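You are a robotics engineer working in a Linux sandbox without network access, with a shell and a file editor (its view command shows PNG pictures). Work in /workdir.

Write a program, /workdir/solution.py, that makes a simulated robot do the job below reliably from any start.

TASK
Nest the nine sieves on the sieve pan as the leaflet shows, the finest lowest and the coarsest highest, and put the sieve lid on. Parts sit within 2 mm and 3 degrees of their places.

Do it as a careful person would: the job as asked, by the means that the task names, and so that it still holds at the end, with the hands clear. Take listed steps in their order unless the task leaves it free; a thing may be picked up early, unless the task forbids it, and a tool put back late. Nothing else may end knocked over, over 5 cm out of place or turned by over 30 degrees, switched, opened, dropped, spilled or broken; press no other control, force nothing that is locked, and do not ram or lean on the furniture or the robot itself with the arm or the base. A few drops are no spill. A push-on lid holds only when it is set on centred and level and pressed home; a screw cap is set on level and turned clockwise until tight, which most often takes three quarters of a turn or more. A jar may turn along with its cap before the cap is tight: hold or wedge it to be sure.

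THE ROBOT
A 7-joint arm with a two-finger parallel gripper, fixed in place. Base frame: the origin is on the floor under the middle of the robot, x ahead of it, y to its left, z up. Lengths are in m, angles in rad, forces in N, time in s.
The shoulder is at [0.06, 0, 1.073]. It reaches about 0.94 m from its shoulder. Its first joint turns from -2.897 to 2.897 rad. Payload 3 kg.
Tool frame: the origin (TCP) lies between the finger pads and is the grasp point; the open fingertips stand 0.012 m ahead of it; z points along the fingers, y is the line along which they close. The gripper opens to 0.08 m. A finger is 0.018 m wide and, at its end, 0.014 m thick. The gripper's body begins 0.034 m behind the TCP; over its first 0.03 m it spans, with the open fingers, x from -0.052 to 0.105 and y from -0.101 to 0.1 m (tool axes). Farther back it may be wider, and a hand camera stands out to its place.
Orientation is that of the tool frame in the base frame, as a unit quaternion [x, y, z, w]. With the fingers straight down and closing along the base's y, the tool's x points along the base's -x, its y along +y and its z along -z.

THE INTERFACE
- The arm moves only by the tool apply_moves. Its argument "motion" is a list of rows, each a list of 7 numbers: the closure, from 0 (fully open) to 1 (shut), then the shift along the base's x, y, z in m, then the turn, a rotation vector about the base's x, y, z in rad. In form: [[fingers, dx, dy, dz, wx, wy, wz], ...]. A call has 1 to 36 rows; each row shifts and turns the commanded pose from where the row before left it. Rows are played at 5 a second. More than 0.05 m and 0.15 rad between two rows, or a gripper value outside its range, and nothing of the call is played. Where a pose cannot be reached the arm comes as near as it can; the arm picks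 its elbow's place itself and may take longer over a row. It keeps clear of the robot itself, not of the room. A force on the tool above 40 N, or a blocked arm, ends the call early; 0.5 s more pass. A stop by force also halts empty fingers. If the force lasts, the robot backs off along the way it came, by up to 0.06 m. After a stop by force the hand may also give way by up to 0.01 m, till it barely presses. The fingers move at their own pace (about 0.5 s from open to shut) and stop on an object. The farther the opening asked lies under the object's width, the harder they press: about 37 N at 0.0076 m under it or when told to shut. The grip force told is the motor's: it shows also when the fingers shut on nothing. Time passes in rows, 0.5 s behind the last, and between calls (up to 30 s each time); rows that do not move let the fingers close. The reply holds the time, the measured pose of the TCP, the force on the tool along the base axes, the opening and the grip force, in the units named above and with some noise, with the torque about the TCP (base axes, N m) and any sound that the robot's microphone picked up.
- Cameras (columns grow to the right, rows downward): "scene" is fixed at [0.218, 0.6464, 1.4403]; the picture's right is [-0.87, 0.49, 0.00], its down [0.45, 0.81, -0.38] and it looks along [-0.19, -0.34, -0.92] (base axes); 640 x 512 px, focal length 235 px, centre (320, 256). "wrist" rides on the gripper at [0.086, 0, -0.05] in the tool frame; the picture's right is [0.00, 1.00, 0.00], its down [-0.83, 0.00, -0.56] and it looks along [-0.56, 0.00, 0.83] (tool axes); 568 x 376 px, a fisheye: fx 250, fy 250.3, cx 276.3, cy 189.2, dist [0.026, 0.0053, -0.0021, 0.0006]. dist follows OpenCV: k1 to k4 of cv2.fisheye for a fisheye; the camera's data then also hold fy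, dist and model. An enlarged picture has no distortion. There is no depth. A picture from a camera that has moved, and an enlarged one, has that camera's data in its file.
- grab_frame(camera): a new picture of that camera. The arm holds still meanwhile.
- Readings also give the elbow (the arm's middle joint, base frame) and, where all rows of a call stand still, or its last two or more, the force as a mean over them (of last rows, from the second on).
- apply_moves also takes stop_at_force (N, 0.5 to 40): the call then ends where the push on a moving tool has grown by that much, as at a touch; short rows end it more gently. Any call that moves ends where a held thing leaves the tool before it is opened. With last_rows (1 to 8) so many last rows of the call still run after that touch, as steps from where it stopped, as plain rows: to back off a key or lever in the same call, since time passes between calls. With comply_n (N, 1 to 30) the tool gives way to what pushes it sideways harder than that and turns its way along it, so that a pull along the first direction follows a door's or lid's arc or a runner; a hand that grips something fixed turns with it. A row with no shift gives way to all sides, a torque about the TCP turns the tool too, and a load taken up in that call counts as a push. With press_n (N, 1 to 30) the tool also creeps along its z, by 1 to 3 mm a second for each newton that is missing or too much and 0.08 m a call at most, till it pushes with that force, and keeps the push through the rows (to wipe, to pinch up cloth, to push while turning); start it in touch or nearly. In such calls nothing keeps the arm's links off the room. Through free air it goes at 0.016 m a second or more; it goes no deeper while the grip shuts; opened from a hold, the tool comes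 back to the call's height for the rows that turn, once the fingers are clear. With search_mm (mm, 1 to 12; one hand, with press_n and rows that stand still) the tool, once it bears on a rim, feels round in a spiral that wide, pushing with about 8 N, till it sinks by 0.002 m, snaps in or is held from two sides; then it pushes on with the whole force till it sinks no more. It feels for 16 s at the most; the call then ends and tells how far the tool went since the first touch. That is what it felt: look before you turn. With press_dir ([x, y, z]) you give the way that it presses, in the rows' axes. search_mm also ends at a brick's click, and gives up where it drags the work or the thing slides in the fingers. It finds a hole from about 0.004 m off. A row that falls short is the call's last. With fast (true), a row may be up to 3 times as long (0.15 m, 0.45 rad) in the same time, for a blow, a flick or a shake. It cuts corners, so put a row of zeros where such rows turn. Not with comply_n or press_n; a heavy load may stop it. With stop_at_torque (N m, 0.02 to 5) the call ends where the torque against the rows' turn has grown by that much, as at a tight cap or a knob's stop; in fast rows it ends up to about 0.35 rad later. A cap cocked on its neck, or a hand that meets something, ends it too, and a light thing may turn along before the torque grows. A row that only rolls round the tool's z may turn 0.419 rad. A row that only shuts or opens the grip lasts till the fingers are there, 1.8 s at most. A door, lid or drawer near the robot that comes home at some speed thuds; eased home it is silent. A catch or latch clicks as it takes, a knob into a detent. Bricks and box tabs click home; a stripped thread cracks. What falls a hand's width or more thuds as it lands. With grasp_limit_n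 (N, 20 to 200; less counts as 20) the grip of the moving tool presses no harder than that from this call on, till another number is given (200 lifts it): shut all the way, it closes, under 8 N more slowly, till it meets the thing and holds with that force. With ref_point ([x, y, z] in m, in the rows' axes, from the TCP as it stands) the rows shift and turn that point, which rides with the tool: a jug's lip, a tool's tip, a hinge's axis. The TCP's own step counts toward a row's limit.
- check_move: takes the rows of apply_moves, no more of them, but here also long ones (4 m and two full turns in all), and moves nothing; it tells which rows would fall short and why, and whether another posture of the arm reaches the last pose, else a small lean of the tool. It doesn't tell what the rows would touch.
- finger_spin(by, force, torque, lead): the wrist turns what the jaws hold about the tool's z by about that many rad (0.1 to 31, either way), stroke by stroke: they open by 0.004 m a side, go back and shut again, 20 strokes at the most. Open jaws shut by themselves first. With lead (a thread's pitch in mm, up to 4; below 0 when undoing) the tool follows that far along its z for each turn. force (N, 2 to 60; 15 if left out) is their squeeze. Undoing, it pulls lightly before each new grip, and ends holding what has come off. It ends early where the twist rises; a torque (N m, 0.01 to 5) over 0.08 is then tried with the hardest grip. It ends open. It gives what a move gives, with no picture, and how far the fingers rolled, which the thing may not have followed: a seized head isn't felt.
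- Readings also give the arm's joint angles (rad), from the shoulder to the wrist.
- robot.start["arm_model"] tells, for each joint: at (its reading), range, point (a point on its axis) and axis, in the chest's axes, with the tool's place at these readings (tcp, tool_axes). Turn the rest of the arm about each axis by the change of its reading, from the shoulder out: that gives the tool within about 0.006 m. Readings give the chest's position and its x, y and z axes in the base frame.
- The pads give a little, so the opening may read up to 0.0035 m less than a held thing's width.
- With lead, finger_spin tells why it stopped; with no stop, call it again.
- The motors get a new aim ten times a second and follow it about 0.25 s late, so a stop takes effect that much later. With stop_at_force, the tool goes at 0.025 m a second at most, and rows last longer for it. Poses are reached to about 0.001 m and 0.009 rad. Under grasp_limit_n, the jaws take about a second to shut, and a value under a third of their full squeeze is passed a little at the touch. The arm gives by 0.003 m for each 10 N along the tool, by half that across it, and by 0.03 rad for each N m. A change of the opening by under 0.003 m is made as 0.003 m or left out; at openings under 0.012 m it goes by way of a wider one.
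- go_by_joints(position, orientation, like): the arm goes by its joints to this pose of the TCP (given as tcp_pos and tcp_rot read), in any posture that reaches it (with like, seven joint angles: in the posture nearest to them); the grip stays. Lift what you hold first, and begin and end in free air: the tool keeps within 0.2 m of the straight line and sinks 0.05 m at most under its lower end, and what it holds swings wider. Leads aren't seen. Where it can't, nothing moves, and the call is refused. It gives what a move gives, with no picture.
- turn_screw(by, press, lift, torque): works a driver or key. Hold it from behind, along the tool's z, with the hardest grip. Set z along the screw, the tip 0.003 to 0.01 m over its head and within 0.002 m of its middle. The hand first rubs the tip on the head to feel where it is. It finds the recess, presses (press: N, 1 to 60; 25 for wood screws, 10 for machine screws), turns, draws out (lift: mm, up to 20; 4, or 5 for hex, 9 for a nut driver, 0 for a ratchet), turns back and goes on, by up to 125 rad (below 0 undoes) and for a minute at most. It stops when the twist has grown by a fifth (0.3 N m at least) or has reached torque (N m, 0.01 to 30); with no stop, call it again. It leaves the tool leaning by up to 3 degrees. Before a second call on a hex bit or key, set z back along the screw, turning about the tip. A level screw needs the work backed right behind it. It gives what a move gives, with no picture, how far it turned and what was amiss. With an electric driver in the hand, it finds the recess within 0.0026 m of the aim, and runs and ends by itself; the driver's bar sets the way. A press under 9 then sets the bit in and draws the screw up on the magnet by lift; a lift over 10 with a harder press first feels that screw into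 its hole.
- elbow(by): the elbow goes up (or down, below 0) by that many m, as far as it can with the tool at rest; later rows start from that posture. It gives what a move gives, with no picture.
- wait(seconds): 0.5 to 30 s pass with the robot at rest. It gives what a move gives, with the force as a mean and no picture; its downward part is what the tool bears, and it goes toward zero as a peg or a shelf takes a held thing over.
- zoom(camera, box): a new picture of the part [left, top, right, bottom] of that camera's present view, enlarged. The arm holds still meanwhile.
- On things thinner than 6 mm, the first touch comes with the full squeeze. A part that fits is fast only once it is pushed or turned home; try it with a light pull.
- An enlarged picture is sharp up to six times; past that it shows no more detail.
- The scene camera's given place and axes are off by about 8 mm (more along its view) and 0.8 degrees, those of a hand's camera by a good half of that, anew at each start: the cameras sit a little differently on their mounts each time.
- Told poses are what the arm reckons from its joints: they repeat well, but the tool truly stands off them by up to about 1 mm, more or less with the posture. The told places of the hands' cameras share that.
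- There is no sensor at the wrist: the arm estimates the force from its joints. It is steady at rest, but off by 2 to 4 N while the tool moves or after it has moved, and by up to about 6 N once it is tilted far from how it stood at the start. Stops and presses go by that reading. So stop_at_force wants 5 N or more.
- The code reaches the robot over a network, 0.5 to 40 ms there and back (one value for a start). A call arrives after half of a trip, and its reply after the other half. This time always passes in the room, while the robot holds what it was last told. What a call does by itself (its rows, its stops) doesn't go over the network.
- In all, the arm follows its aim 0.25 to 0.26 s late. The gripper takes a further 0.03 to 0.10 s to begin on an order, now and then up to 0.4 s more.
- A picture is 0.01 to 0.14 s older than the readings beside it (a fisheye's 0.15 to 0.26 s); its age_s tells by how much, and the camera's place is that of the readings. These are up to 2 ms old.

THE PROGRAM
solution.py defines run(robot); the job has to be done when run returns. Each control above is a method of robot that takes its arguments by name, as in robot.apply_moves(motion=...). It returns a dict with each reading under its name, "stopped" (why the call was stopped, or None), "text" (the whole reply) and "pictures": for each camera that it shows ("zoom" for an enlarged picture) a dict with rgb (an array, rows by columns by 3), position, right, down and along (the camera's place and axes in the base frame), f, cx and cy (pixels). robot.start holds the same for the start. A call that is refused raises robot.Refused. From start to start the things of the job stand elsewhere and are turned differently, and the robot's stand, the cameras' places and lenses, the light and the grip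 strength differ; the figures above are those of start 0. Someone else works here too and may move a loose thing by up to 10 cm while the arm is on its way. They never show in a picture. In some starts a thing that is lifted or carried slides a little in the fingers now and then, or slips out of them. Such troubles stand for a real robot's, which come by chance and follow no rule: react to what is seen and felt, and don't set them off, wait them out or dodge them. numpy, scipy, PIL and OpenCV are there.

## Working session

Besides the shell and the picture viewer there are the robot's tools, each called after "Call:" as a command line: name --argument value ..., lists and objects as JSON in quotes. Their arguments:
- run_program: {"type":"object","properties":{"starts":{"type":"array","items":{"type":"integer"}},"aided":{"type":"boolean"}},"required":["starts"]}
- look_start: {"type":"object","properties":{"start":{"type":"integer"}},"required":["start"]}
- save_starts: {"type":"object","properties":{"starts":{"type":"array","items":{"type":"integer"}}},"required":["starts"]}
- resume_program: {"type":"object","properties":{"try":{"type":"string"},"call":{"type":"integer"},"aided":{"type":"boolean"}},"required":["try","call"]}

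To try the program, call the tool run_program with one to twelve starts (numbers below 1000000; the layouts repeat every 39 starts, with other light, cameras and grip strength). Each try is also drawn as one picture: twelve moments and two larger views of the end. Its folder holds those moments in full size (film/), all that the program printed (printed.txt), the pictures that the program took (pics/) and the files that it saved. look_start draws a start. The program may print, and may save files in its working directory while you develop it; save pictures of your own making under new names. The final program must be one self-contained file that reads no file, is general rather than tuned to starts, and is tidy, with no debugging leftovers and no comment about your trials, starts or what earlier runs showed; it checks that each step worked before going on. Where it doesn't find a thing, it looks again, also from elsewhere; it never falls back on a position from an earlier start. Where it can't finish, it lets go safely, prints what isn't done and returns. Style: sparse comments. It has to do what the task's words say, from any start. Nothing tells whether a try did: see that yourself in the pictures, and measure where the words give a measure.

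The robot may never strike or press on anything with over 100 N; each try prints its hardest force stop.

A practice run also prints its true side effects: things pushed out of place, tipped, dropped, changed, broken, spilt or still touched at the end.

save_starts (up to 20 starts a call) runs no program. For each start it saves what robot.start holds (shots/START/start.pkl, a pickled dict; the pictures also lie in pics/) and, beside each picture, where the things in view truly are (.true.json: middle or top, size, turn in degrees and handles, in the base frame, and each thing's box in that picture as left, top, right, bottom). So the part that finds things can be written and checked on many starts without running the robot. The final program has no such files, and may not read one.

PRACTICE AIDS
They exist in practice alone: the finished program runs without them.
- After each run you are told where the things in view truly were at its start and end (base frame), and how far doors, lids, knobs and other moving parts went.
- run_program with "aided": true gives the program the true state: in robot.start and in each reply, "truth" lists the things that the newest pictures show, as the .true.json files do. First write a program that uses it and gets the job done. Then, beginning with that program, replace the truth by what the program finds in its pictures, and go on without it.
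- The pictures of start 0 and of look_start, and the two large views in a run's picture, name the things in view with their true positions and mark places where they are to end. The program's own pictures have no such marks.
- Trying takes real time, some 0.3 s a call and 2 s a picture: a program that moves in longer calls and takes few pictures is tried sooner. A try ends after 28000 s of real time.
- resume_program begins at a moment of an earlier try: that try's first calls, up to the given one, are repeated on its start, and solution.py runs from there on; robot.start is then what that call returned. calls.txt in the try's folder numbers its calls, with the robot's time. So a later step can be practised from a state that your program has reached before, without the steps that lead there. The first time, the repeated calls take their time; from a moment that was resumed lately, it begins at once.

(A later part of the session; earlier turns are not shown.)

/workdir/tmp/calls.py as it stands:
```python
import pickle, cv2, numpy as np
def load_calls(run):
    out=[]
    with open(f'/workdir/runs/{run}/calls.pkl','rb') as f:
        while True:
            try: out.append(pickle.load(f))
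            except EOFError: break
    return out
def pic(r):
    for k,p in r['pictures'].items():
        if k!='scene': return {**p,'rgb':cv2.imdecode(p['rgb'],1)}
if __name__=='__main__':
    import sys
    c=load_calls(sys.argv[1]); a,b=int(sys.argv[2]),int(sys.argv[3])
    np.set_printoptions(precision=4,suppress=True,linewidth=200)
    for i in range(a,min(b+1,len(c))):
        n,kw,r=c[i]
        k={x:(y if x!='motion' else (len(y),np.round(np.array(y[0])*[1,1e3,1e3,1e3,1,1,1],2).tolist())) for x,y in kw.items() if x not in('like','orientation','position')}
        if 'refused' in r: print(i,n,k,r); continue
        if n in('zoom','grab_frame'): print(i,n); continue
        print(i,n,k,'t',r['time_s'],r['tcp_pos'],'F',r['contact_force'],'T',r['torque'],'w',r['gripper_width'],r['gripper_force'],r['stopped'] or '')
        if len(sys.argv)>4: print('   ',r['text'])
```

```bash
cd /workdir; sed -n 331,713p src/p4_job.py
```

```text
    def ease_at_turn(self, part):
        """How many upright grasps will have ample room when it is the part's turn."""
        gaps = self.room_for(part, *grasp_poses(part, all_grasps(part)), self.columns_at_turn(part.name))
        return np.mean(gaps >= 2 * TIGHT)

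    def free_spots(self, part):
        """Free places among the parts where this one would be easy to take, the best first."""
        room = self.room
        spots = self.middle * [1, 1, 0] + grid(0.5, 0.02) + (room.bench + HEIGHT[part.kind]) * UP
        spots = spots[self.area.find_simplex(spots[:, :2]) >= 0]
        gaps = room.gap(spots - (HEIGHT[part.kind] - 5 * MM) * UP, room.columns(but=part.name), 0.1) - RADIUS
        spots, gaps = spots[gaps > 10 * MM], gaps[gaps > 10 * MM]
        merit = np.minimum(gaps, 0.04) + 0.3 * np.minimum(span(spots - room.stack[0].top), 0.25)
        merit -= 0.3 * np.maximum(abs(span(spots - self.arm.shoulder) - 0.52) - 0.1, 0) + 0.02 * span(spots - part.top)
        chosen = []
        for spot in spots[np.argsort(-merit)]:
            if len(chosen) < 10 and all(span(spot - other) > 0.05 for other in chosen):
                chosen.append(spot)
        ease = np.array([self.ease_at_turn(part.level_at(spot)) for spot in chosen])
        return [(chosen[i], ease[i]) for i in np.argsort(-np.minimum(ease, 0.6), kind="stable")]

    def shift(self, part, least_ease=0.0):
        """Moves a part that is hard to get at to a free spot, if that can be done."""
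        grasps = all_grasps(part, np.radians([0, -10, 10, -20, 20, -28, 28, -32, 32, -36, 36]))
        positions, axes = grasp_poses(part, grasps)
        gaps = self.room_for(part, positions, axes)
        merit = np.minimum(gaps, 16 * MM) - 10 * MM * abs(grasps[:, 2])
        order = [i for i in np.argsort(-merit)[:8] if gaps[i] >= TIGHT / 2]
        log("  shift", part.name, "gap %.0f" % (gaps[merit.argmax()] / MM), np.degrees(grasps[merit.argmax()]))  #DBG
        for spot, ease in self.free_spots(part) if order else []:
            for i in order if ease > least_ease else []:
                if max(self.room_to_set(part, positions[[i]], axes[[i]], spot, spin)[0] for spin in QUARTERS) >= TIGHT:
                    log("  to", spot, "ease %.2f" % ease)  #DBG
                    if self.pick(part, grasps[i]):
                        self.put_down(spot)
                    return True
        return False

    def make_room(self):
        """Moves away the parts that lie on others, that the stack would block or that are out of easy reach."""
        for name in ORDER[len(self.room.stack) + 1:]:
            part = self.room.loose.get(name)
            if part and not part.on_side and (self.room.raised(part) or self.ease_at_turn(part) < 0.03):
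                self.shift(part, 0.1)

    # Handling

    def pick(self, part, grasp):
        """Takes the part, unless a close look shows that the grasp has to be planned anew or that it has slid."""
        arm, kind = self.arm, part.kind
        (position,), (axes,) = grasp_poses(part, grasp[None])
        self.go(position + HOVER * part.axes[:, 2], axes)
        self.measure(part)
        (position,), (axes,) = grasp_poses(part, grasp[None])
        if part.kind != kind or self.room_for(part, position[None], axes[None])[0] < TIGHT / 3:
            return False
        arm.opening, above = OPENING[part.kind], part.axes[:, 2]
        arm.glide(position + 0.75 * HOVER * above, axes)
        if arm.glide(position, axes, 4 * MM, stop_at_force=9) and (arm.position - position) @ above > 2.5 * MM:
            raise Trouble(f"the fingers met something at {title(part.name)}")
        self.camera.take(part.hull(3 * MM))  #DBG
        arm.grip()
        log("  grip", arm.reading["gripper_width"], arm.reading["gripper_force"], "miss", (arm.position - position) / MM)  #DBG
        self.note_hold(self.room.loose.pop(part.name))
        self.origin = part.top
        arm.glide(arm.position + 10 * MM * above, axes, 4 * MM)
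        arm.glide(position + HOVER * above, axes)
        taken = self.held
        self.check_hold()
        slid = np.linalg.norm(self.held.top - taken.top) > 5 * MM
        if slid and not self.room.raised(part):
            log("  SLID")  #DBG
            self.set_down(part.top)
            return False
        return True

    def check_hold(self, *others):
        """Finds how the part lies in the fingers, in a picture that shows the other parts too."""
        for reach in (4 * MM, 18 * MM):
            part = self.held
            view = self.camera.take(np.vstack([part.hull(reach), *[other.hull(6 * MM) for other in others]]))
            support = locate(view, part, reach, 0.35)
            if support > 0.65:
                break
        label, quality = read_label(view, part)
        log("  held sup %.2f" % support, "in tool", (part.top - self.arm.position) @ self.arm.axes / MM, "lean", part.axes[:, 2] @ self.arm.axes[:, :2] * 57.3, "label change", label is not None and part.label is not None and "%.1f q %.2f" % (np.degrees(half_turns(label - part.label)), quality), dev_truth(part, label))  #DBG
        if support < 0.5:
            raise Trouble(f"{title(part.name)} does not lie in the fingers as it should")
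        if label is not None and (part.label is None or quality > 0.12):
            part.label = label
        self.note_hold(part)
        return view

    def carry(self, top, spins, gap):
        """Carries the held part over that place, with the roomiest of the spins."""
        arm, held = self.arm, self.held
        poses = [carried(held, arm.position[None], arm.axes[None], top, spin) for spin in spins]
        positions, axes = (np.concatenate(x) for x in zip(*poses))
        gaps = self.room_for(held.level_at(top), positions, axes)
        roll = abs(arm.postures(positions, axes)[0][:, 6] - arm.joints[6])
        best = np.argmax(np.minimum(gaps, 20 * MM) - 1 * MM * roll)
        if gaps[best] < TIGHT / 2:
            raise Trouble(f"there is no room to set {title(held.name)} down")
        self.go(positions[best] + gap * UP, axes[best])

    def release(self, away=UP):
        part, self.hold = self.held, None
        self.arm.set_fingers(OPENING[part.kind])
        self.room.loose[part.name] = part
        self.arm.glide(self.arm.position + HOVER * away)
        self.arm.set_fingers(FULL_OPENING)
        return part

    def lower(self, position, axes):
        """Lowers the held part till it rests on the bench, which it should do at that pose of the tool."""
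        arm = self.arm
        arm.glide(position + 0.8 * HOVER * UP, axes)
        arm.glide(position + 6 * MM * UP, axes, 4 * MM, stop_at_force=9)
        if arm.position[2] > position[2] + 9 * MM:
            raise Trouble("the free spot is taken")
        arm.glide(position - 4 * MM * UP, axes, 1.5 * MM, stop_at_force=6)
        log("  put down", (arm.position - position) / MM, arm.reading["contact_force"])  #DBG

    def put_down(self, spot):
        self.carry(spot, QUARTERS, HOVER)
        self.check_hold()
        self.set_down(spot)

    def set_down(self, spot):
        self.lower(*carried(self.held, self.arm.position, self.arm.axes, spot, 0.0))
        self.measure(self.release())

    def lay_on_side(self, part):
        """Takes an upturned sieve and lays it on its side, if there is room to take it that way."""
        arm, grasps = self.arm, all_grasps(part, TURN_TILTS[:1])
        gaps = self.room_for(part, *grasp_poses(part, grasps))
        log("  lay on side: gap %.0f" % (gaps.max() / MM))  #DBG
        if gaps.max() < TIGHT:
            return False
        if self.pick(part, grasps[gaps.argmax()]):
            axes = np.array([tool_axes(yaw, TURN_TILTS[1]) for yaw in YAWS])
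            offsets = axes @ arm.axes.T @ (self.held.middle - arm.position)
            spots = [spot * [1, 1, 0] + (self.room.bench + RADIUS) * UP for spot, _ in self.free_spots(part)]
            gaps = np.array([self.room_for(part.level_at(spot), spot - offsets, axes) for spot in spots])
            merit = np.minimum(gaps, TIGHT) + 0.1 * MM * np.cos(YAWS - bearing(arm.shoulder - np.array(spots))[:, None])
            spot, way = np.unravel_index(merit.argmax(), merit.shape)
            log("  gap there %.0f" % (gaps[spot, way] / MM), spots[spot], np.degrees(YAWS[way]))  #DBG
            if gaps[spot, way] < TIGHT / 2:
                raise Trouble(f"there is no room to turn {title(part.name)}")
            self.go(spots[spot] - offsets[way] + HOVER * UP, axes[way])
            self.lower(spots[spot] - offsets[way], axes[way])
            self.release(-axes[way, :, 2])
        return True

    def push_over(self, part):
        """Tips a sieve that lies on its side, towards its foot if there is room for that."""
        arm, room = self.arm, self.room
        to_foot = bearing(part.axes[:, 2]) + np.pi * (part.kind == "sieve")
        ways, yaws = (x.ravel() for x in np.meshgrid(to_foot + QUARTERS[::2], to_foot + QUARTERS))
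        axes, over = np.array([tool_axes(yaw) for yaw in yaws]), part.middle * [1, 1, 0] + (room.bench + 2 * RADIUS) * UP
        starts, ends = over - 46 * MM * heading(ways), over + 20 * MM * heading(ways)
        others = room.columns(but=part.name)
        gaps = np.minimum(self.room_at(starts, axes, 0.0, others), self.room_at(ends, axes, 0.0, others))
        landing = room.gap(ends + 37 * MM * heading(ways) - 1.5 * RADIUS * UP, others, 2 * RADIUS)
        best = np.argmax(np.minimum(gaps, 2 * TIGHT) + 0.2 * np.minimum(landing, RADIUS) + 2 * MM * (ways == to_foot))
        log("  push over: gap %.0f landing %.0f" % (gaps[best] / MM, landing[best] / MM), np.degrees(ways[best] - to_foot), dev_truth(part, None))  #DBG
        if gaps[best] < TIGHT / 2:
            raise Trouble(f"there is no room to right {title(part.name)}")
        self.go(starts[best] + HOVER * UP, axes[best])
        arm.set_fingers(0.0)
        for place in (starts[best], ends[best]):
            if arm.glide(place, axes[best], 4 * MM, stop_at_force=8):
                raise Trouble(f"the fingers met something at {title(part.name)}")
        arm.glide(arm.position + HOVER * UP)
        arm.set_fingers(FULL_OPENING)

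    def measure_stack(self, view, covers, reach):
        """Finds the stack anew by its top part, which the covers partly hide."""
        stack = self.room.stack
        found = stack[-1].but()
        support = fit_level(view, found, reach, 0.3 * MM if found.kind == "pan" else 1 * MM, covers)
        shift = found.top - stack[-1].top
        log("  stack sup %.2f" % support, shift / MM, dev_truth(found, None))  #DBG
        if support < 0.45:
            raise Trouble("the stack is not where it was")
        self.room.move_stack(shift)

    def centre(self):
        """Brings the held part level and true over the stack, measuring the one against the other."""
        arm, below = self.arm, self.room.stack[-1]
        for attempt in range(6):
            view = self.check_hold(below)
            held = self.held
            self.measure_stack(view, held.covers(), 1.5 * MM if attempt else 5 * MM)
            spin = min(wrap(self.spins(held)), key=abs)
            miss = self.seat(held) - held.top
            log("  miss", miss / MM, "lean", np.degrees(held.lean), "spin %.1f" % np.degrees(spin))  #DBG
            position, axes = carried(held, arm.position, arm.axes, self.seat(held) + (SKIRT + 4 * MM) * UP, spin)
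            near = attempt and span(miss) < 0.9 * MM and span(held.lean) < 0.015 and abs(spin) < 0.025
            # The arm overshoots very short steps, so the last is halved.
            share = 0.5 if near else 1.0
            axes = turned(share * turn_between(arm.axes, axes)) @ arm.axes
            arm.glide(arm.position + share * (position - arm.position), axes, 0.01)
            if near:
                return
        raise Trouble(f"{title(held.name)} cannot be brought over the stack")

    def nest(self):
        arm = self.arm
        self.carry(self.seat(self.held), self.spins(self.held), SKIRT + 28 * MM)
        for _ in range(3):
            self.centre()
            start, seat = arm.position, self.seat(self.held)
            arm.glide(start + (seat[2] - self.held.top[2] - 3 * MM) * UP, None, 1 * MM, stop_at_force=9)
            log("  lowered", (self.held.top - seat) / MM, bool(arm.reading["stopped"]), arm.reading["contact_force"], arm.reading["torque"])  #DBG
            if self.held.top[2] < seat[2] + 2.5 * MM:
                return self.release()
            arm.glide(start, None, 3 * MM)
        raise Trouble(f"{title(self.held.name)} does not go in")

    def press(self, part, force):
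        """Presses the part home with a fingertip on either side of its rim."""
        arm, axes = self.arm, self.axes_over(part)
        touch = part.top + FINGERTIP * UP
        self.go(touch + 0.7 * HOVER * UP, axes)
        # Pressing against the arm's give keeps the stack from shearing; a part that hangs is eased to its low side.
        way = arm.give() - (span(part.lean) > 0.01) * 0.28 * heading(bearing(part.axes[:, 2]))
        arm.opening = RIM_OPENING
        arm.glide(touch + 8 * MM * way, axes, 0.01)
        arm.glide(touch - 12 * MM * way, axes, 1 * MM, stop_at_force=force)
        log("  pressed", (arm.position - touch) / MM, bool(arm.reading["stopped"]), arm.reading["contact_force"], way)  #DBG
        arm.glide(arm.position + 12 * MM * way, axes, 4 * MM)
        arm.glide(touch + 0.7 * HOVER * UP, axes)
        arm.set_fingers(FULL_OPENING)

    def inspect(self, part):
        """How the part sits on the stack: its offset from the part below, its excess height and its label's turn."""
        stack = self.room.stack
        view = self.picture(np.r_[part.hull(8 * MM), stack[-1].hull(6 * MM)])
        support = locate(view, part, 4 * MM, 0.35)
        if support < 0.5:
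            raise Trouble(f"{title(part.name)} is not on the stack")
        if len(stack) > 1:
            self.measure_stack(view, part.covers(), 2 * MM)
        label, quality = read_label(view, part)
        if quality > 0.15:
            part.label = label
        offset = part.top - stack[-1].top - (HEIGHT[part.kind] - SKIRT) * UP
        turn = min(abs(wrap(self.spins(part)))) if part.label is not None else 0.0
        log("  INSPECT sup %.2f" % support, "offset", offset / MM, "drift", (part.top - stack[0].top)[:2] / MM, "lean", np.degrees(part.lean), "turn %.1f q %.2f" % (np.degrees(turn), quality), dev_truth(part, label))  #DBG
        return offset, turn

    def seat_home(self, part):
        """Checks the part that was set on the stack, presses it home if need be, and tells whether it sits right."""
        stack = self.room.stack
        for presses, force in enumerate([*PRESSES[part.kind], None]):
            offset, turn = self.inspect(part)
            if turn > np.radians(2.3) or span(part.lean) > 0.08 or offset[2] > 4.5 * MM or span(offset) > 4 * MM:
                return False
            slack = 1 + 0.3 * presses
            if offset[2] < 0.6 * MM * slack and span(part.lean) < 0.008 * slack and (presses or part.kind != "lid"):
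                break
            if force is None:
                return False
            self.press(part, force)
        # The pan is hidden by now; it has gone along with whatever exceeds the play.
        offset[2] = 0
        self.room.move_stack(offset - limited(offset, PLAY))
        stack.append(self.room.loose.pop(part.name).level_at(part.top))
        if part.kind == "sieve":
            self.leans.append(part.lean)
            if len(stack) > 4:
                self.sight_down_stack()
        return True

    def sight_down_stack(self):
        """Finds where the stack's foot is, so that the next part can make up for any drift of its top."""
        pan, lowest, *upper = self.room.stack
        found = lowest.level_at([*lowest.top[:2], upper[-1].top[2] - len(upper) * PITCH])
        covers = [disc for part in upper for disc in part.covers()]
        view = self.picture(found.hull(6 * MM))
        support = fit_level(view, found, 1.5 * MM, 0.01 * MM, covers)
        # Seated sieves are level, so the lean that they seem to have is the camera's.
        under_top = found.top + len(upper) * PITCH * turned([*np.median(self.leans, 0), 0.0])[:, 2]
        log("  SIGHT sup %.2f" % support, "rows", len(Outline(view, found, covers).rows), "chain", (upper[-1].top - lowest.top)[:2] / MM, "raw", (upper[-1].top - found.top)[:2] / MM, "drift", (upper[-1].top - under_top)[:2] / MM, "lean", np.median(self.leans, 0) * 1000, dev_drift(upper[-1], lowest))  #DBG
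        shift = limited((under_top - lowest.top) * [1, 1, 0], PLAY)
        if support > 0.7 and len(Outline(view, found, covers).rows) >= 20:
            pan.top, lowest.top = pan.top + shift, lowest.top + shift

    def add(self, name):
        """Takes the next part and nests it; a sieve that has fallen over is first set upright."""
        self.make_room()
        for _ in range(8):
            part = self.find(name)
            if part.on_side:
                self.push_over(part)
                self.survey()
                continue
            if part.kind == "sieve" and self.room.stack[0].label is not None:
                self.find_label(part)
            if part.kind == "upturned":
                handled = self.lay_on_side(part)
            else:
                grasp = self.grasp_for_stack(part)
                handled = grasp is not None
                if handled and self.pick(part, grasp) and self.seat_home(self.nest()):
                    return
            if not (handled or self.shift(part)):
                raise Trouble(f"{title(name)} cannot be reached")
        raise Trouble(f"{title(name)} does not sit right")

    def put_back(self):
        """Sets the held part on the bench, at the free spot nearest to where it came from."""
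        spots = [spot for spot, _ in self.free_spots(self.held)]
        if not spots:
            raise Trouble(f"there is no free spot for {title(self.held.name)}")
        self.put_down(min(spots, key=lambda spot: span(spot - self.origin)))

    def back_off(self):
        """Gets clear of whatever the hand was at, and empties it."""
        arm = self.arm
        if not arm.gripping:
            self.hold = None
            if arm.opening == 0:
                arm.set_fingers(OPENING["sieve"])
        arm.glide(arm.position + HOVER * UP)
        if self.hold:
            self.put_back()
        arm.set_fingers(FULL_OPENING)
        self.interrupted = False

    def let_go(self):
        """Leaves what is held on a free spot, or failing that on whatever is under it."""
        arm = self.arm
        with suppress(*MISHAPS):
            self.back_off()
        if arm.gripping:
            with suppress(*MISHAPS):
                arm.glide([*arm.position[:2], self.room.bench + 0.02], None, 5 * MM, stop_at_force=9)
                self.release()

    def step(self):
        room = self.room
        if self.interrupted:
            self.back_off()
        elif self.middle is None:
            self.middle = self.find_work()
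        elif self.in_doubt:
            self.survey()
        elif not self.calibrated:
            self.calibrate()
        elif not room.stack:
            self.begin_stack()
        else:
            self.add(ORDER[len(room.stack)])
            self.in_doubt = len(room.stack) + len(room.loose) < len(ORDER)

    def do(self):
        """Does the job and returns None, or else what stopped it."""
        arm, stack = self.arm, self.room.stack
        while len(stack) < len(ORDER):
            log("STEP", ORDER[len(stack)], "t", arm.reading["time_s"], "call", arm.robot.count)  #DBG
            try:
                self.step()
            except MISHAPS as trouble:
                log("TROUBLE", trouble, "call", arm.robot.count, "at", arm.position, "" if isinstance(trouble, Trouble) else __import__("traceback").format_exc())  #DBG
                self.setbacks.append(len(stack))
                self.interrupted = self.in_doubt = True
                if self.setbacks.count(len(stack)) > 6:
                    self.let_go()
                    return trouble
        arm.glide(arm.position + HOVER * UP)
        dev_verdict(self)  #DBG


def run(robot):
    robot = dev_wrap(robot)  #DBG
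    job = Job(robot)
    trouble = job.do()
    if trouble:
        left = ", ".join(map(title, ORDER[max(len(job.room.stack), 1):]))
        print(f"Not done, as {trouble}. Still to go on the stack: {left}.")
```

```bash
cd /workdir; cat src/dev_rec.py; cat tmp/data.py; grep -n "label\|STEP\|TROUBLE\|INSPECT" runs/025_start37/log.txt | cut -c1-230 | head -60
```

```text
import pickle as _pickle, time as _time, os as _os
np.set_printoptions(precision=2, suppress=True, linewidth=170)


def _load_calls(run):
    out = []
    with open(f"/workdir/runs/{run}/calls.pkl", "rb") as f:
        while True:
            try:
                out.append(_pickle.load(f))
            except EOFError:
                return out


def _decoded(r):
    if r.get("pictures"):
        r = {**r, "pictures": {k: {**p, "rgb": cv2.imdecode(p["rgb"], 1)} for k, p in r["pictures"].items()}}
    return r


class EndOfReplay(BaseException):
    pass


class Recorder:
    def __init__(self, robot, past=(), record=True):
        self.robot, self.past = robot, past
        self.start = _decoded(past[0][2]) if past else robot.start
        self.Refused = robot.Refused if robot else ValueError
        self.file = open("calls.pkl", "wb") if record else None
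        self.truth = {t["name"]: t for t in self.start.get("truth") or []}
        self.count = 0
        self.note("start", {}, self.start)

    def note(self, name, kw, reply):
        if not self.file:
            return
        r = dict(reply)
        if r.get("pictures"):
            r["pictures"] = {k: {**p, "rgb": cv2.imencode(".png", np.ascontiguousarray(p["rgb"]))[1]} for k, p in r["pictures"].items()}
        _pickle.dump((name, kw, r), self.file)
        self.file.flush()

    def __getattr__(self, name):
        def call(**kw):
            self.count += 1
            try:
                if self.count < len(self.past):
                    was, _, reply = self.past[self.count]
                    if was != name:
                        raise EndOfReplay(f"call {self.count}: {name} instead of {was}")
                    if "refused" in reply:
                        raise self.Refused(reply["refused"])
                    reply = _decoded(reply)
                elif self.robot is None:
                    raise EndOfReplay("end")
                else:
                    reply = getattr(self.robot, name)(**kw)
            except self.Refused as e:
                self.note(name, kw, {"refused": str(e)})
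                raise
            self.note(name, kw, reply)
            self.truth.update({t["name"]: t for t in reply.get("truth") or []})
            return reply
        return call


_log = None


def log(*a):
    global _log
    _log = _log or open("log.txt", "w")
    print(*a, file=_log, flush=True)


_robot = None


def dev_wrap(robot):
    global _robot
    if isinstance(robot, Recorder):
        _robot = robot
    elif robot.start["time_s"] > 1:
        run, count = open("/workdir/tmp/resume.txt").read().split()
        _robot = Recorder(robot, _load_calls(run)[:int(count) + 1])
    else:
        _robot = Recorder(robot)
    return _robot


def true_of(part):
    return _robot.truth.get("sieve " + part.name if part.kind != "sieve" else part.name + " sieve")


def dev_truth(part, label):
    t = true_of(part)
    if not t or "foot_top_z" not in t:
        return ""
    s = "| true %.0f-%.0f tilt %s err %s" % (*np.multiply(t["foot_top_z"], 1000), t["tilt"], ((part.top[:2] - t["centre"][:2]) * 1000).round(1))
    return s + (" lab %.1f" % np.degrees(half_turns(label - np.radians(t["yaw"] - 90))) if label is not None else "")


def dev_verdict(job):
    T = [true_of(p) for p in job.room.stack]
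    if all(T):
        c = np.array([t["centre"] for t in T]) * 1000
        log("VERDICT xy", (c[1:, :2] - c[0, :2]).round().astype(int).tolist(), "dz", [round(t["foot_top_z"][0] * 1000) - 737 - 26 * k for k, t in enumerate(T) if k], "tilt", [t["tilt"] for t in T], "yaw", [round(np.degrees(half_turns(np.radians(t["yaw"] - T[0]["yaw"])))) for t in T[1:-1]])
    log("OWN xy", [((p.top - job.room.stack[0].top)[:2] / MM).round(1).tolist() for p in job.room.stack[1:]])


def dev_drift(top, foot):
    a, b = true_of(top), true_of(foot)
    return "TRUE %s" % (np.subtract(a["centre"], b["centre"])[:2] * 1000).round() if a and b else ""
from replay import *
import re, copy, glob, pickle
from scipy.optimize import least_squares
S=load(); MM=S.MM
def shots(run):
    """All pictures of a run as dicts with a View, using the logged mount."""
    past=S._load_calls(run)
    m=re.findall(r'calibrated.*mount \[(.*)\]',open(f'/workdir/runs/{run}/log.txt').read())
    mount=np.array(m[0].split(),float)*MM if m else np.zeros(6)
    class R: start=S._decoded(past[0][2])
    arm=S.Arm(R); cam=S.Camera(arm); cam.mount=mount
    truth={}; out=[]
    for n,(name,kw,r) in enumerate(past):
        if 'tcp_pos' in r: arm.reading=r
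        truth.update({t['name']:t for t in r.get('truth') or []})
        if n and name in('zoom','grab_frame') and 'pictures' in r:
            def make(r=r,pos=arm.position,axes=arm.axes,w=arm.reading['gripper_width']):
                v=S.View(list(S._decoded(r)['pictures'].values())[0],mount)
                v.told_place=pos+v.told_axes@cam.turn.T@cam.offset; v.covers=S.hand_covers(pos,axes,w); return v
            p=list(r['pictures'].values())[0]
            out.append(dict(run=run,n=n,kind=name,view=make,pos=arm.position,axes=arm.axes,width=arm.reading['gripper_width'],truth=dict(truth),place=np.array(p['position']),along=np.array(p['along'])))
    return out
def aimed(g,name,dist=0.25,off=0.04):
    t=g['truth'].get(name)
    if not t or g['kind']!='zoom': return False
    d=np.array(t['centre'])-g['place']
    return np.linalg.norm(d)<dist and np.linalg.norm(np.cross(d,g['along']))<off
def V(d):
    w=d['view']; v=S.View(w['pic'],w['mount']); v.told_place=w['place']; v.covers=w['covers']; return v
1:STEP pan t 0.0 call 0
2:STEP pan t 1.6 call 1
3:survey 29 bench 740.2 mount [ 0.15  1.93  5.48 -6.31 -4.8   0.59] missing [] labels 8
4:STEP pan t 30.4 call 79
5:  measure pan pan sup 0.90 moved [0.26 0.05 0.04] lean [0. 0.] label False | true 740-770 tilt 0 err [ 0.4 -0.2]
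8:  measure yellow sieve sup 0.94 moved [0.29 1.09 0.32] lean [0. 0.] label False | true 740-773 tilt 0 err [-0.1  0.4]
9:  measure yellow sieve sup 0.99 moved [-0.67 -1.12  0.39] lean [0. 0.] label -145.8 q 0.40 | true 740-773 tilt 0 err [-0.8 -0.7] lab 0.2
10:  measure yellow sieve sup 0.95 moved [ 0.76 -0.22 -0.31] lean [0. 0.] label 34.8 q 0.18 | true 740-773 tilt 0 err [-0. -1.] lab 0.8
12:STEP pan t 81.1 call 100
13:  measure pan pan sup 0.93 moved [ 0.26  0.19 -0.18] lean [0. 0.] label -140.9 q 0.44 | true 740-770 tilt 0 err [ 0.7 -0. ] lab 0.1
14:STEP black t 86.8 call 103
17:  measure green sieve sup 0.92 moved [ 0.49 -0.14  0.03] lean [0. 0.] label False | true 740-773 tilt 0 err [-0.4  0.1]
19:  held sup 0.81 in tool [ 0.42 38.86 -5.94] lean [0.28 0.67] label change -45.5 q 0.17 | true 789-824 tilt 1 err [ 0.2 -0. ] lab -46.1
20:  held sup 0.82 in tool [ 0.32 38.96 -5.68] lean [0.12 0.63] label change 1.5 q 0.16 | true 789-823 tilt 0 err [0.1 0.7] lab -44.3
22:  measure green sieve sup 0.93 moved [-0.18 -0.3   0.39] lean [0. 0.] label False | true 740-773 tilt 0 err [-0.2 -0.1]
24:  measure black sieve sup 0.88 moved [-1.01  0.22 -0.  ] lean [0. 0.] label False | true 740-773 tilt 0 err [-0.1 -0.3]
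26:  held sup 0.96 in tool [-0.1  38.82 -5.39] lean [-0.45  0.44] label change -40.8 q 0.17 | true 789-823 tilt 1 err [0.6 0.5] lab -41.6
27:  held sup 0.94 in tool [ 0.46 38.84 -5.04] lean [1.2  0.62] label change -0.2 q 0.17 | true 795-832 tilt 2 err [-0.6  1.1] lab -43.2
30:  held sup 0.96 in tool [ 0.51 38.78 -5.13] lean [1.34 0.74] label change 2.2 q 0.15 | true 774-807 tilt 0 err [-0.1  0.7] lab -40.8
33:  held sup 0.99 in tool [ 0.54 38.76 -5.2 ] lean [1.3  0.64] label change -0.5 q 0.15 | true 773-807 tilt 0 err [-0.5  0.5] lab -41.3
37:  INSPECT sup 0.94 offset [0.69 0.39 0.16] drift [0.69 0.39] lean [ 0.02 -0.05] turn 0.0 q 0.00 | true 763-796 tilt 0 err [ 0.  -0.1]
38:STEP pink t 143.3 call 154
39:  measure pink sieve sup 0.95 moved [0.64 0.47 0.42] lean [0. 0.] label -157.7 q 0.18 | true 740-773 tilt 0 err [0.3 0.3] lab -0.7
41:  measure pink sieve sup 0.99 moved [ 0.14 -0.24 -0.29] lean [0. 0.] label -157.3 q 0.38 | true 740-773 tilt 0 err [0.4 0. ] lab -0.3
43:  held sup 0.86 in tool [ -0.18 -39.01  -5.51] lean [0.22 0.03] label change -0.2 q 0.56 | true 789-823 tilt 0 err [ 0.2 -0.8] lab 0.1
44:  held sup 0.90 in tool [ -0.28 -39.03  -5.44] lean [ 0.23 -0.05] label change 0.2 q 0.56 | true 823-857 tilt 0 err [ 0.5 -0.7] lab -0.0
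47:  held sup 0.90 in tool [ -0.28 -39.03  -5.37] lean [ 0.19 -0.12] label change -0.1 q 0.56 | true 801-834 tilt 0 err [0.6 0. ] lab 0.5
52:  INSPECT sup 1.00 offset [-0.12  0.09  0.84] drift [0.41 0.38] lean [-0.13  1.32] turn 0.1 q 0.41 | true 789-824 tilt 1 err [ 1.1 -0.4] lab 0.0
55:  INSPECT sup 1.00 offset [-0.3   0.24 -0.12] drift [0.23 0.53] lean [-0.14  0.03] turn 0.5 q 0.18 | true 789-822 tilt 0 err [-0.1 -0.2] lab 0.5
56:STEP purple t 186.5 call 191
58:  measure purple sieve sup 1.00 moved [ 0.12 -0.09  0.22] lean [0. 0.] label -33.2 q 0.36 | true 740-773 tilt 0 err [ 0.3 -0.2] lab -0.2
60:  held sup 0.92 in tool [  0.65 -39.15  -4.84] lean [-0.39 -0.02] label change -0.8 q 0.54 | true 789-823 tilt 0 err [0.3 0.8] lab -0.2
61:  held sup 0.89 in tool [  0.83 -39.11  -5.02] lean [-0.23 -0.21] label change 0.3 q 0.53 | true 850-883 tilt 0 err [-0.2  0.2] lab 0.0
64:  held sup 0.90 in tool [  0.84 -39.11  -4.94] lean [-0.22 -0.3 ] label change -0.0 q 0.53 | true 827-860 tilt 0 err [-0.   0.5] lab -0.0
69:  INSPECT sup 0.99 offset [ 0.02  0.11 -0.35] drift [0.25 0.64] lean [ 0.05 -0.06] turn 0.1 q 0.36 | true 815-848 tilt 0 err [-0.2  0.3] lab 0.0
70:STEP blue t 217.3 call 218
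71:  measure blue sieve sup 0.94 moved [0.94 0.7  0.17] lean [0. 0.] label 24.5 q 0.20 | true 740-773 tilt 0 err [-0.1  0.7] lab 0.5
73:  measure blue sieve sup 0.98 moved [ 0.12 -0.08 -0.13] lean [0. 0.] label 24.7 q 0.36 | true 740-773 tilt 0 err [-0.   0.7] lab 0.7
75:  held sup 0.92 in tool [  0.43 -39.14  -4.83] lean [-0.38 -0.17] label change -1.8 q 0.55 | true 789-823 tilt 1 err [-0.1  0.2] lab -0.1
76:  held sup 0.89 in tool [  0.56 -39.09  -4.42] lean [-0.01 -0.21] label change 3.9 q 0.53 | true 876-909 tilt 0 err [0.  0.5] lab -0.1
79:  held sup 0.93 in tool [  0.62 -39.06  -4.55] lean [-0.03 -0.13] label change -0.1 q 0.52 | true 852-885 tilt 0 err [0.3 0.6] lab 0.0
84:  INSPECT sup 1.00 offset [-0.27 -0.36 -0.2 ] drift [-0.02  0.28] lean [ 0.05 -0.07] turn 0.0 q 0.35 | true 841-874 tilt 0 err [-0.   0.2] lab 0.1
86:STEP teal t 250.1 call 250
88:  measure teal sieve sup 1.00 moved [0.1  0.45 0.22] lean [0. 0.] label -66.6 q 0.37 | true 740-773 tilt 0 err [-0.2 -0.1] lab 0.4
90:  held sup 0.99 in tool [  0.34 -39.13  -4.66] lean [-0.14  0.05] label change -0.7 q 0.53 | true 790-823 tilt 0 err [0.2 0.7] lab -0.3
91:  held sup 0.95 in tool [  0.39 -39.15  -4.65] lean [ 0.04 -0.07] label change -0.0 q 0.53 | true 902-935 tilt 0 err [ 1.  -0.3] lab -0.1
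94:  held sup 0.82 in tool [  0.42 -39.12  -4.67] lean [ 0.02 -0.13] label change 0.1 q 0.53 | true 878-911 tilt 0 err [1.  0.5] lab 0.0
99:  INSPECT sup 0.99 offset [-0.19 -0.18 -0.2 ] drift [0.03 0.17] lean [ 0.01 -0.02] turn 0.0 q 0.36 | true 867-900 tilt 0 err [0.5 0.2] lab 0.1
101:STEP green t 282.2 call 278
103:  measure green sieve sup 0.95 moved [0.61 0.09 0.12] lean [0. 0.] label -47.5 q 0.17 | true 740-773 tilt 0 err [ 0.4 -0. ] lab 0.5
105:  held sup 0.78 in tool [  0.11 -39.23  -5.24] lean [-0.04 -0.67] label change -0.0 q 0.25 | true 789-824 tilt 1 err [1.1 0.1] lab 0.4
106:  held sup 0.79 in tool [  0.21 -39.23  -5.29] lean [-0.17 -0.62] label change -0.5 q 0.25 | true 928-961 tilt 0 err [-0.1  0.3] lab 0.5
109:  held sup 0.79 in tool [  0.18 -39.22  -5.23] lean [-0.2  -0.68] label change -0.1 q 0.25 | true 905-938 tilt 0 err [0.3 0.2] lab -0.1
114:  INSPECT sup 0.95 offset [ 0.07  0.49 -0.1 ] drift [-0.01  0.32] lean [ 0.09 -0.11] turn 0.4 q 0.17 | true 893-926 tilt 0 err [-0.3  0.1] lab 0.5
116:STEP yellow t 313.1 call 306
118:  measure yellow sieve sup 0.99 moved [-0.44  0.73  0.24] lean [0. 0.] label 34.6 q 0.36 | true 740-773 tilt 0 err [-0.4 -0.2] lab 0.6
120:  held sup 0.86 in tool [  0.59 -39.11  -4.83] lean [-0.09 -0.15] label change -1.6 q 0.54 | true 789-822 tilt 0 err [0.  0.6] lab -0.0
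121:  held sup 0.89 in tool [  0.53 -39.07  -4.88] lean [ 0.03 -0.22] label change 0.3 q 0.54 | true 953-987 tilt 0 err [0.4 0.8] lab 0.4
124:  held sup 0.89 in tool [  0.53 -39.05  -4.9 ] lean [-0.08 -0.18] label change 0.0 q 0.54 | true 930-964 tilt 0 err [-0.  0.] lab -0.1
127:  held sup 0.89 in tool [  0.56 -39.07  -4.89] lean [-0.02 -0.25] label change -0.1 q 0.54 | true 930-963 tilt 0 err [0.2 0.6] lab 0.1
```

```bash
cd /workdir; cat tmp/show.py tmp/replay.py tmp/drift.py tmp/sum.sh; python tmp/calls.py 025_start37 100 156 | cut -c1-160
```

```text
from replay import *
S=load()
past=S._load_calls(sys.argv[1])
ims=[]
for n in map(int,sys.argv[2:]):
    p=list(S._decoded(past[n][2])['pictures'].values())[0]
    im=p['rgb'].copy(); s=520/max(im.shape[:2]); im=cv2.resize(im,None,fx=s,fy=s,interpolation=cv2.INTER_AREA)
    cv2.putText(im,str(n),(5,20),0,.7,(255,255,0),2); ims.append(im)
save('a.png',ims,3)
import sys, os, importlib.util, numpy as np, cv2
sys.path.insert(0,'/workdir/tmp')
def load(path='/workdir/solution.py'):
    spec=importlib.util.spec_from_file_location('sol',path); S=importlib.util.module_from_spec(spec); spec.loader.exec_module(S); return S
def replay(S, run, upto=None, quiet=True):
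    os.makedirs('/tmp/rp',exist_ok=True); os.chdir('/tmp/rp'); S._log=open('/tmp/rp/log.txt','w')
    past=S._load_calls(run)
    rec=S.Recorder(None, past[:None if upto is None else upto+1], record=False)
    S.dev_wrap(rec)
    job=S.Job(rec)
    try: job.do()
    except S.EndOfReplay as e: print('replay ended:',e)
    except S.Trouble as e: print('trouble',e)
    os.chdir('/workdir')
    return job,past
def overlay(S, view, parts, scale=1.0):
    im=np.clip(view.rgb,0,255).astype(np.uint8)
    im=cv2.resize(im,None,fx=scale,fy=scale,interpolation=cv2.INTER_CUBIC)
    for part,covers in parts:
        o=S.Outline(view,part,covers)
        if not len(o.rows): continue
        o.find_edges(0.8e-3); e=o.errors(part.top,part.lean)
        px=view.project(o.model(part.top,part.lean)[0])
        for p,ee,w in zip(px,e,o.weights):
            cv2.circle(im,tuple(np.round(((p+.5)*scale-.5)*8).astype(int)),12,(0,255,0) if abs(ee)<2.5 and w>0 else (255,0,0),-1,cv2.LINE_AA,3)
    return im
def save(name, ims, cols=2):
    h=max(i.shape[0] for i in ims); w=max(i.shape[1] for i in ims)
    rows=-(-len(ims)//cols); out=np.zeros((rows*h,cols*w,3),np.uint8)
    for k,i in enumerate(ims): out[k//cols*h:k//cols*h+i.shape[0],k%cols*w:k%cols*w+i.shape[1]]=i
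    cv2.imwrite('/workdir/tmp/'+name,out[...,::-1])
import glob,re,sys,numpy as np
np.set_printoptions(precision=2,suppress=True,linewidth=170)
T=[];O=[]
for pat in sys.argv[1:]:
  for f in sorted(glob.glob(f'/workdir/runs/{pat}*/log.txt')):
    s=open(f).read(); v=re.search(r'VERDICT xy (\[\[.*?\]\])',s); o=re.search(r'OWN xy (\[\[.*?\]\])',s)
    if v and o: T.append(eval(v[1])); O.append(eval(o[1]))
T=np.array(T,float);O=np.array(O); print(len(T))
print('true rms/axis',np.sqrt(np.maximum((T**2).mean((0,2))-1/6,0)))
print('own  rms/axis',np.sqrt((O**2).mean((0,2))))
print('diff rms/axis',np.sqrt(np.maximum(((T-O)**2).mean((0,2))-1/6,0)))
D=T-O; D=D-D[:,:3].mean(1,keepdims=True); print('diff vs lower three',np.sqrt(np.maximum((D**2).mean((0,2))-1/12,0)), 'mean',D.mean(0)[-1])
#!/bin/bash
for d in /workdir/runs/$1*; do echo "== $(basename $d) $(head -c 80 $d/printed.txt | tr '\n' ' ')"; grep -E "^(calibrated|TROUBLE|VERDICT)|  shift" $d/log.txt | cut -c1-250; done
100 zoom
101 go_by_joints {} t 85.8 [0.3323, 0.5465, 0.8396] F [-0.3, 0.1, 0.0] T [-0.01, 0.18, -0.1] w 0.08 0.0 
102 wait {'seconds': 0.5} t 86.8 [0.3325, 0.5463, 0.8396] F [-0.3, 0.1, -0.1] T [-0.02, 0.18, -0.1] w 0.08 0.0 
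103 zoom
104 go_by_joints {} t 89.7 [0.3642, 0.682, 0.8169] F [-0.5, 0.6, 0.3] T [0.08, 0.07, 0.07] w 0.08 0.1 
105 wait {'seconds': 0.5} t 90.8 [0.3642, 0.6821, 0.8173] F [-0.3, 0.8, 0.5] T [0.06, 0.07, 0.07] w 0.08 0.1 
106 zoom
107 apply_moves {'motion': (1, [0.7, 0.36, -0.23, -12.17, 0.0, 0.0, -0.0])} t 92.1 [0.3645, 0.682, 0.8055] F [-0.4, 1.3, 0.2] T [-0.23, 0.04, 0.06] w 0.0244 0.0
108 apply_moves {'motion': (10, [0.7, 0.01, -0.01, -3.79, 0.0, 0.0, -0.0]), 'stop_at_force': 9} t 94.7 [0.3644, 0.6818, 0.7673] F [0.3, 2.2, 1.4] T [-0.39, 0.33
109 wait {'seconds': 0.5} t 95.7 [0.3643, 0.6818, 0.7674] F [0.2, 2.1, 1.5] T [-0.38, 0.32, -0.11] w 0.0244 0.1 
110 zoom
111 apply_moves {'motion': (2, [1.0, 0.0, 0.0, 0.0, 0.0, 0.0, 0.0])} t 96.9 [0.3645, 0.6819, 0.7675] F [0.3, 2.0, 2.1] T [-0.29, 0.33, -0.23] w 0.0026 33.1 
112 apply_moves {'motion': (3, [1.0, 0.0, 0.0, 3.33, -0.0, -0.0, 0.0])} t 98.1 [0.3645, 0.6819, 0.7773] F [1.3, 0.6, 0.9] T [-0.17, 0.35, -0.38] w 0.0026 32.5 
113 apply_moves {'motion': (3, [1.0, 0.02, -0.01, 13.44, 0.0, 0.0, -0.0])} t 99.2 [0.3644, 0.6819, 0.8169] F [-0.1, 0.6, -0.9] T [0.14, 0.21, -0.11] w 0.0026 33
114 wait {'seconds': 0.5} t 100.2 [0.3644, 0.6821, 0.8172] F [0.0, 0.6, -0.4] T [0.15, 0.21, -0.11] w 0.0026 33.0 
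115 zoom
116 go_by_joints {} t 103.0 [0.5244, 0.2874, 0.8172] F [-1.5, 1.0, -1.0] T [-0.06, -0.07, -0.16] w 0.0026 32.5 
117 wait {'seconds': 0.5} t 104.0 [0.5243, 0.2878, 0.8169] F [-1.3, 1.1, -1.0] T [-0.07, -0.06, -0.16] w 0.0026 33.6 
118 zoom
119 apply_moves {'motion': (1, [1.0, 0.41, -0.34, -9.91, 0.0, -0.01, 0.0])} t 104.9 [0.5247, 0.2868, 0.8073] F [-0.9, 1.1, -1.5] T [-0.09, 0.03, -0.22] w 0.0026
120 apply_moves {'motion': (9, [1.0, 0.0, 0.07, -3.81, -0.0, 0.0, 0.0]), 'stop_at_force': 9} t 107.2 [0.5247, 0.2882, 0.7723] F [-0.9, -0.7, -0.5] T [0.05, -0.0
121 apply_moves {'motion': (7, [1.0, 0.0, -0.11, -1.33, 0.0, 0.0, 0.0]), 'stop_at_force': 6} t 109.3 [0.5252, 0.2873, 0.7668] F [-0.1, -1.2, 0.9] T [0.11, 0.28,
122 apply_moves {'motion': (2, [0.7, 0.0, 0.0, 0.0, 0.0, 0.0, 0.0])} t 110.4 [0.5252, 0.2873, 0.7668] F [-0.2, -1.0, 0.5] T [0.09, 0.25, -0.07] w 0.0238 0.1 
123 apply_moves {'motion': (3, [0.7, 0.0, 0.0, 16.67, 0.0, 0.0, 0.0])} t 111.6 [0.5245, 0.2874, 0.8167] F [0.0, 0.5, 1.1] T [-0.16, 0.03, -0.1] w 0.0238 0.0 
124 apply_moves {'motion': (2, [0.0, 0.0, 0.0, 0.0, 0.0, 0.0, 0.0])} t 112.9 [0.5246, 0.2877, 0.8171] F [-0.2, 0.6, 1.4] T [-0.18, 0.03, -0.15] w 0.08 0.1 
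125 wait {'seconds': 0.5} t 114.0 [0.5246, 0.2877, 0.8171] F [-0.2, 0.8, 1.3] T [-0.19, 0.02, -0.14] w 0.08 0.0 
126 zoom
127 go_by_joints {} t 116.6 [0.6175, 0.3295, 0.8175] F [0.1, 0.1, -0.3] T [0.09, 0.15, 0.01] w 0.08 0.0 
128 wait {'seconds': 0.5} t 117.6 [0.6174, 0.3295, 0.8176] F [0.1, 0.2, -0.4] T [0.08, 0.15, 0.01] w 0.08 0.2 
129 zoom
130 apply_moves {'motion': (1, [0.7, -0.47, 0.58, -12.5, -0.0, 0.0, 0.0])} t 119.0 [0.6178, 0.3302, 0.805] F [0.0, 1.0, -0.5] T [-0.12, 0.1, -0.09] w 0.0241 0.0
131 apply_moves {'motion': (10, [0.7, -0.09, -0.01, -3.74, 0.0, -0.0, 0.0]), 'stop_at_force': 9} t 121.5 [0.6159, 0.3304, 0.7675] F [-0.4, 1.1, 1.3] T [-0.22, 0
132 wait {'seconds': 0.5} t 122.5 [0.616, 0.3305, 0.7679] F [-0.4, 1.0, 1.2] T [-0.22, 0.1, -0.16] w 0.0241 0.0 
133 zoom
134 apply_moves {'motion': (2, [1.0, 0.0, 0.0, 0.0, 0.0, 0.0, 0.0])} t 123.8 [0.616, 0.3304, 0.7679] F [-0.3, 0.8, 1.2] T [-0.22, 0.07, -0.18] w 0.0026 32.6 
135 apply_moves {'motion': (3, [1.0, 0.0, 0.0, 3.33, 0.0, 0.0, 0.0])} t 124.9 [0.6161, 0.3304, 0.7778] F [0.6, 0.8, -1.1] T [-0.27, 0.18, -0.21] w 0.0026 32.8 
136 apply_moves {'motion': (2, [1.0, 0.41, -0.16, 19.9, 0.0, 0.0, 0.0])} t 125.8 [0.617, 0.3299, 0.8184] F [0.5, 0.6, 0.5] T [-0.2, 0.07, -0.2] w 0.0026 33.1 
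137 wait {'seconds': 0.5} t 126.9 [0.6171, 0.33, 0.818] F [0.3, 0.5, 0.7] T [-0.2, 0.02, -0.16] w 0.0026 33.0 
138 zoom
139 go_by_joints {} t 128.8 [0.3266, 0.5403, 0.8254] F [-0.3, 0.9, 0.4] T [-0.02, 0.05, -0.23] w 0.0026 32.9 
140 wait {'seconds': 0.5} t 129.9 [0.3274, 0.5392, 0.8254] F [-0.6, 1.5, 0.6] T [-0.11, 0.05, -0.29] w 0.0026 32.7 
141 zoom
142 apply_moves {'motion': (3, [1.0, 0.04, 0.09, -7.9, 0.01, 0.0, 0.0])} t 131.2 [0.327, 0.54, 0.8017] F [0.7, 0.1, -0.4] T [-0.06, 0.41, -0.05] w 0.0026 32.8 
143 wait {'seconds': 0.5} t 132.2 [0.3269, 0.54, 0.8018] F [0.6, 0.1, -0.3] T [-0.07, 0.4, -0.04] w 0.0026 33.0 
144 zoom
145 apply_moves {'motion': (1, [1.0, -0.35, 0.77, -0.31, 0.0, 0.0, -0.04])} t 133.1 [0.3266, 0.5409, 0.8016] F [0.3, -0.1, -0.5] T [-0.21, 0.29, -0.18] w 0.0026
146 wait {'seconds': 0.5} t 134.2 [0.3266, 0.5407, 0.8015] F [0.2, -0.1, -0.3] T [-0.2, 0.29, -0.18] w 0.0026 33.1 
147 zoom
148 apply_moves {'motion': (1, [1.0, 0.02, -0.08, -0.01, 0.0, 0.0, 0.0])} t 135.0 [0.3266, 0.5407, 0.8015] F [0.2, -0.1, -0.3] T [-0.2, 0.29, -0.18] w 0.0026 33
149 apply_moves {'motion': (14, [1.0, 0.0, 0.0, -1.0, 0.0, 0.0, 0.0]), 'stop_at_force': 9} t 138.6 [0.327, 0.5409, 0.791] F [0.1, 0.6, 1.0] T [0.09, 0.32, -0.03
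150 apply_moves {'motion': (2, [0.7, 0.0, 0.0, 0.0, 0.0, 0.0, 0.0])} t 139.8 [0.3271, 0.5409, 0.791] F [0.4, 0.7, 0.0] T [0.04, 0.18, -0.07] w 0.0235 0.1 
151 apply_moves {'motion': (3, [0.7, 0.0, 0.0, 16.67, 0.0, 0.0, 0.0])} t 140.9 [0.3271, 0.5405, 0.8412] F [-0.4, 1.7, 0.3] T [-0.24, 0.03, -0.3] w 0.0235 0.0 
152 apply_moves {'motion': (2, [0.0, 0.0, 0.0, 0.0, 0.0, 0.0, 0.0])} t 142.2 [0.3271, 0.5405, 0.8409] F [-0.4, 1.8, 0.2] T [-0.25, 0.03, -0.3] w 0.0795 0.1 
153 wait {'seconds': 0.5} t 143.3 [0.3271, 0.5405, 0.8409] F [-0.4, 1.7, 0.1] T [-0.24, 0.02, -0.3] w 0.0795 0.1 
154 zoom
155 go_by_joints {} t 147.1 [0.2196, 0.5805, 0.8432] F [-0.6, -0.1, 1.1] T [0.17, 0.15, 0.0] w 0.0795 0.0 
156 wait {'seconds': 0.5} t 148.1 [0.2196, 0.5804, 0.8432] F [-0.6, 0.1, 1.2] T [0.15, 0.15, 0.0] w 0.0795 0.0 
```

```bash
cd /workdir/tmp; python show.py 025_start37 106 115 129 138 144 154
```

```text
(no output)
```

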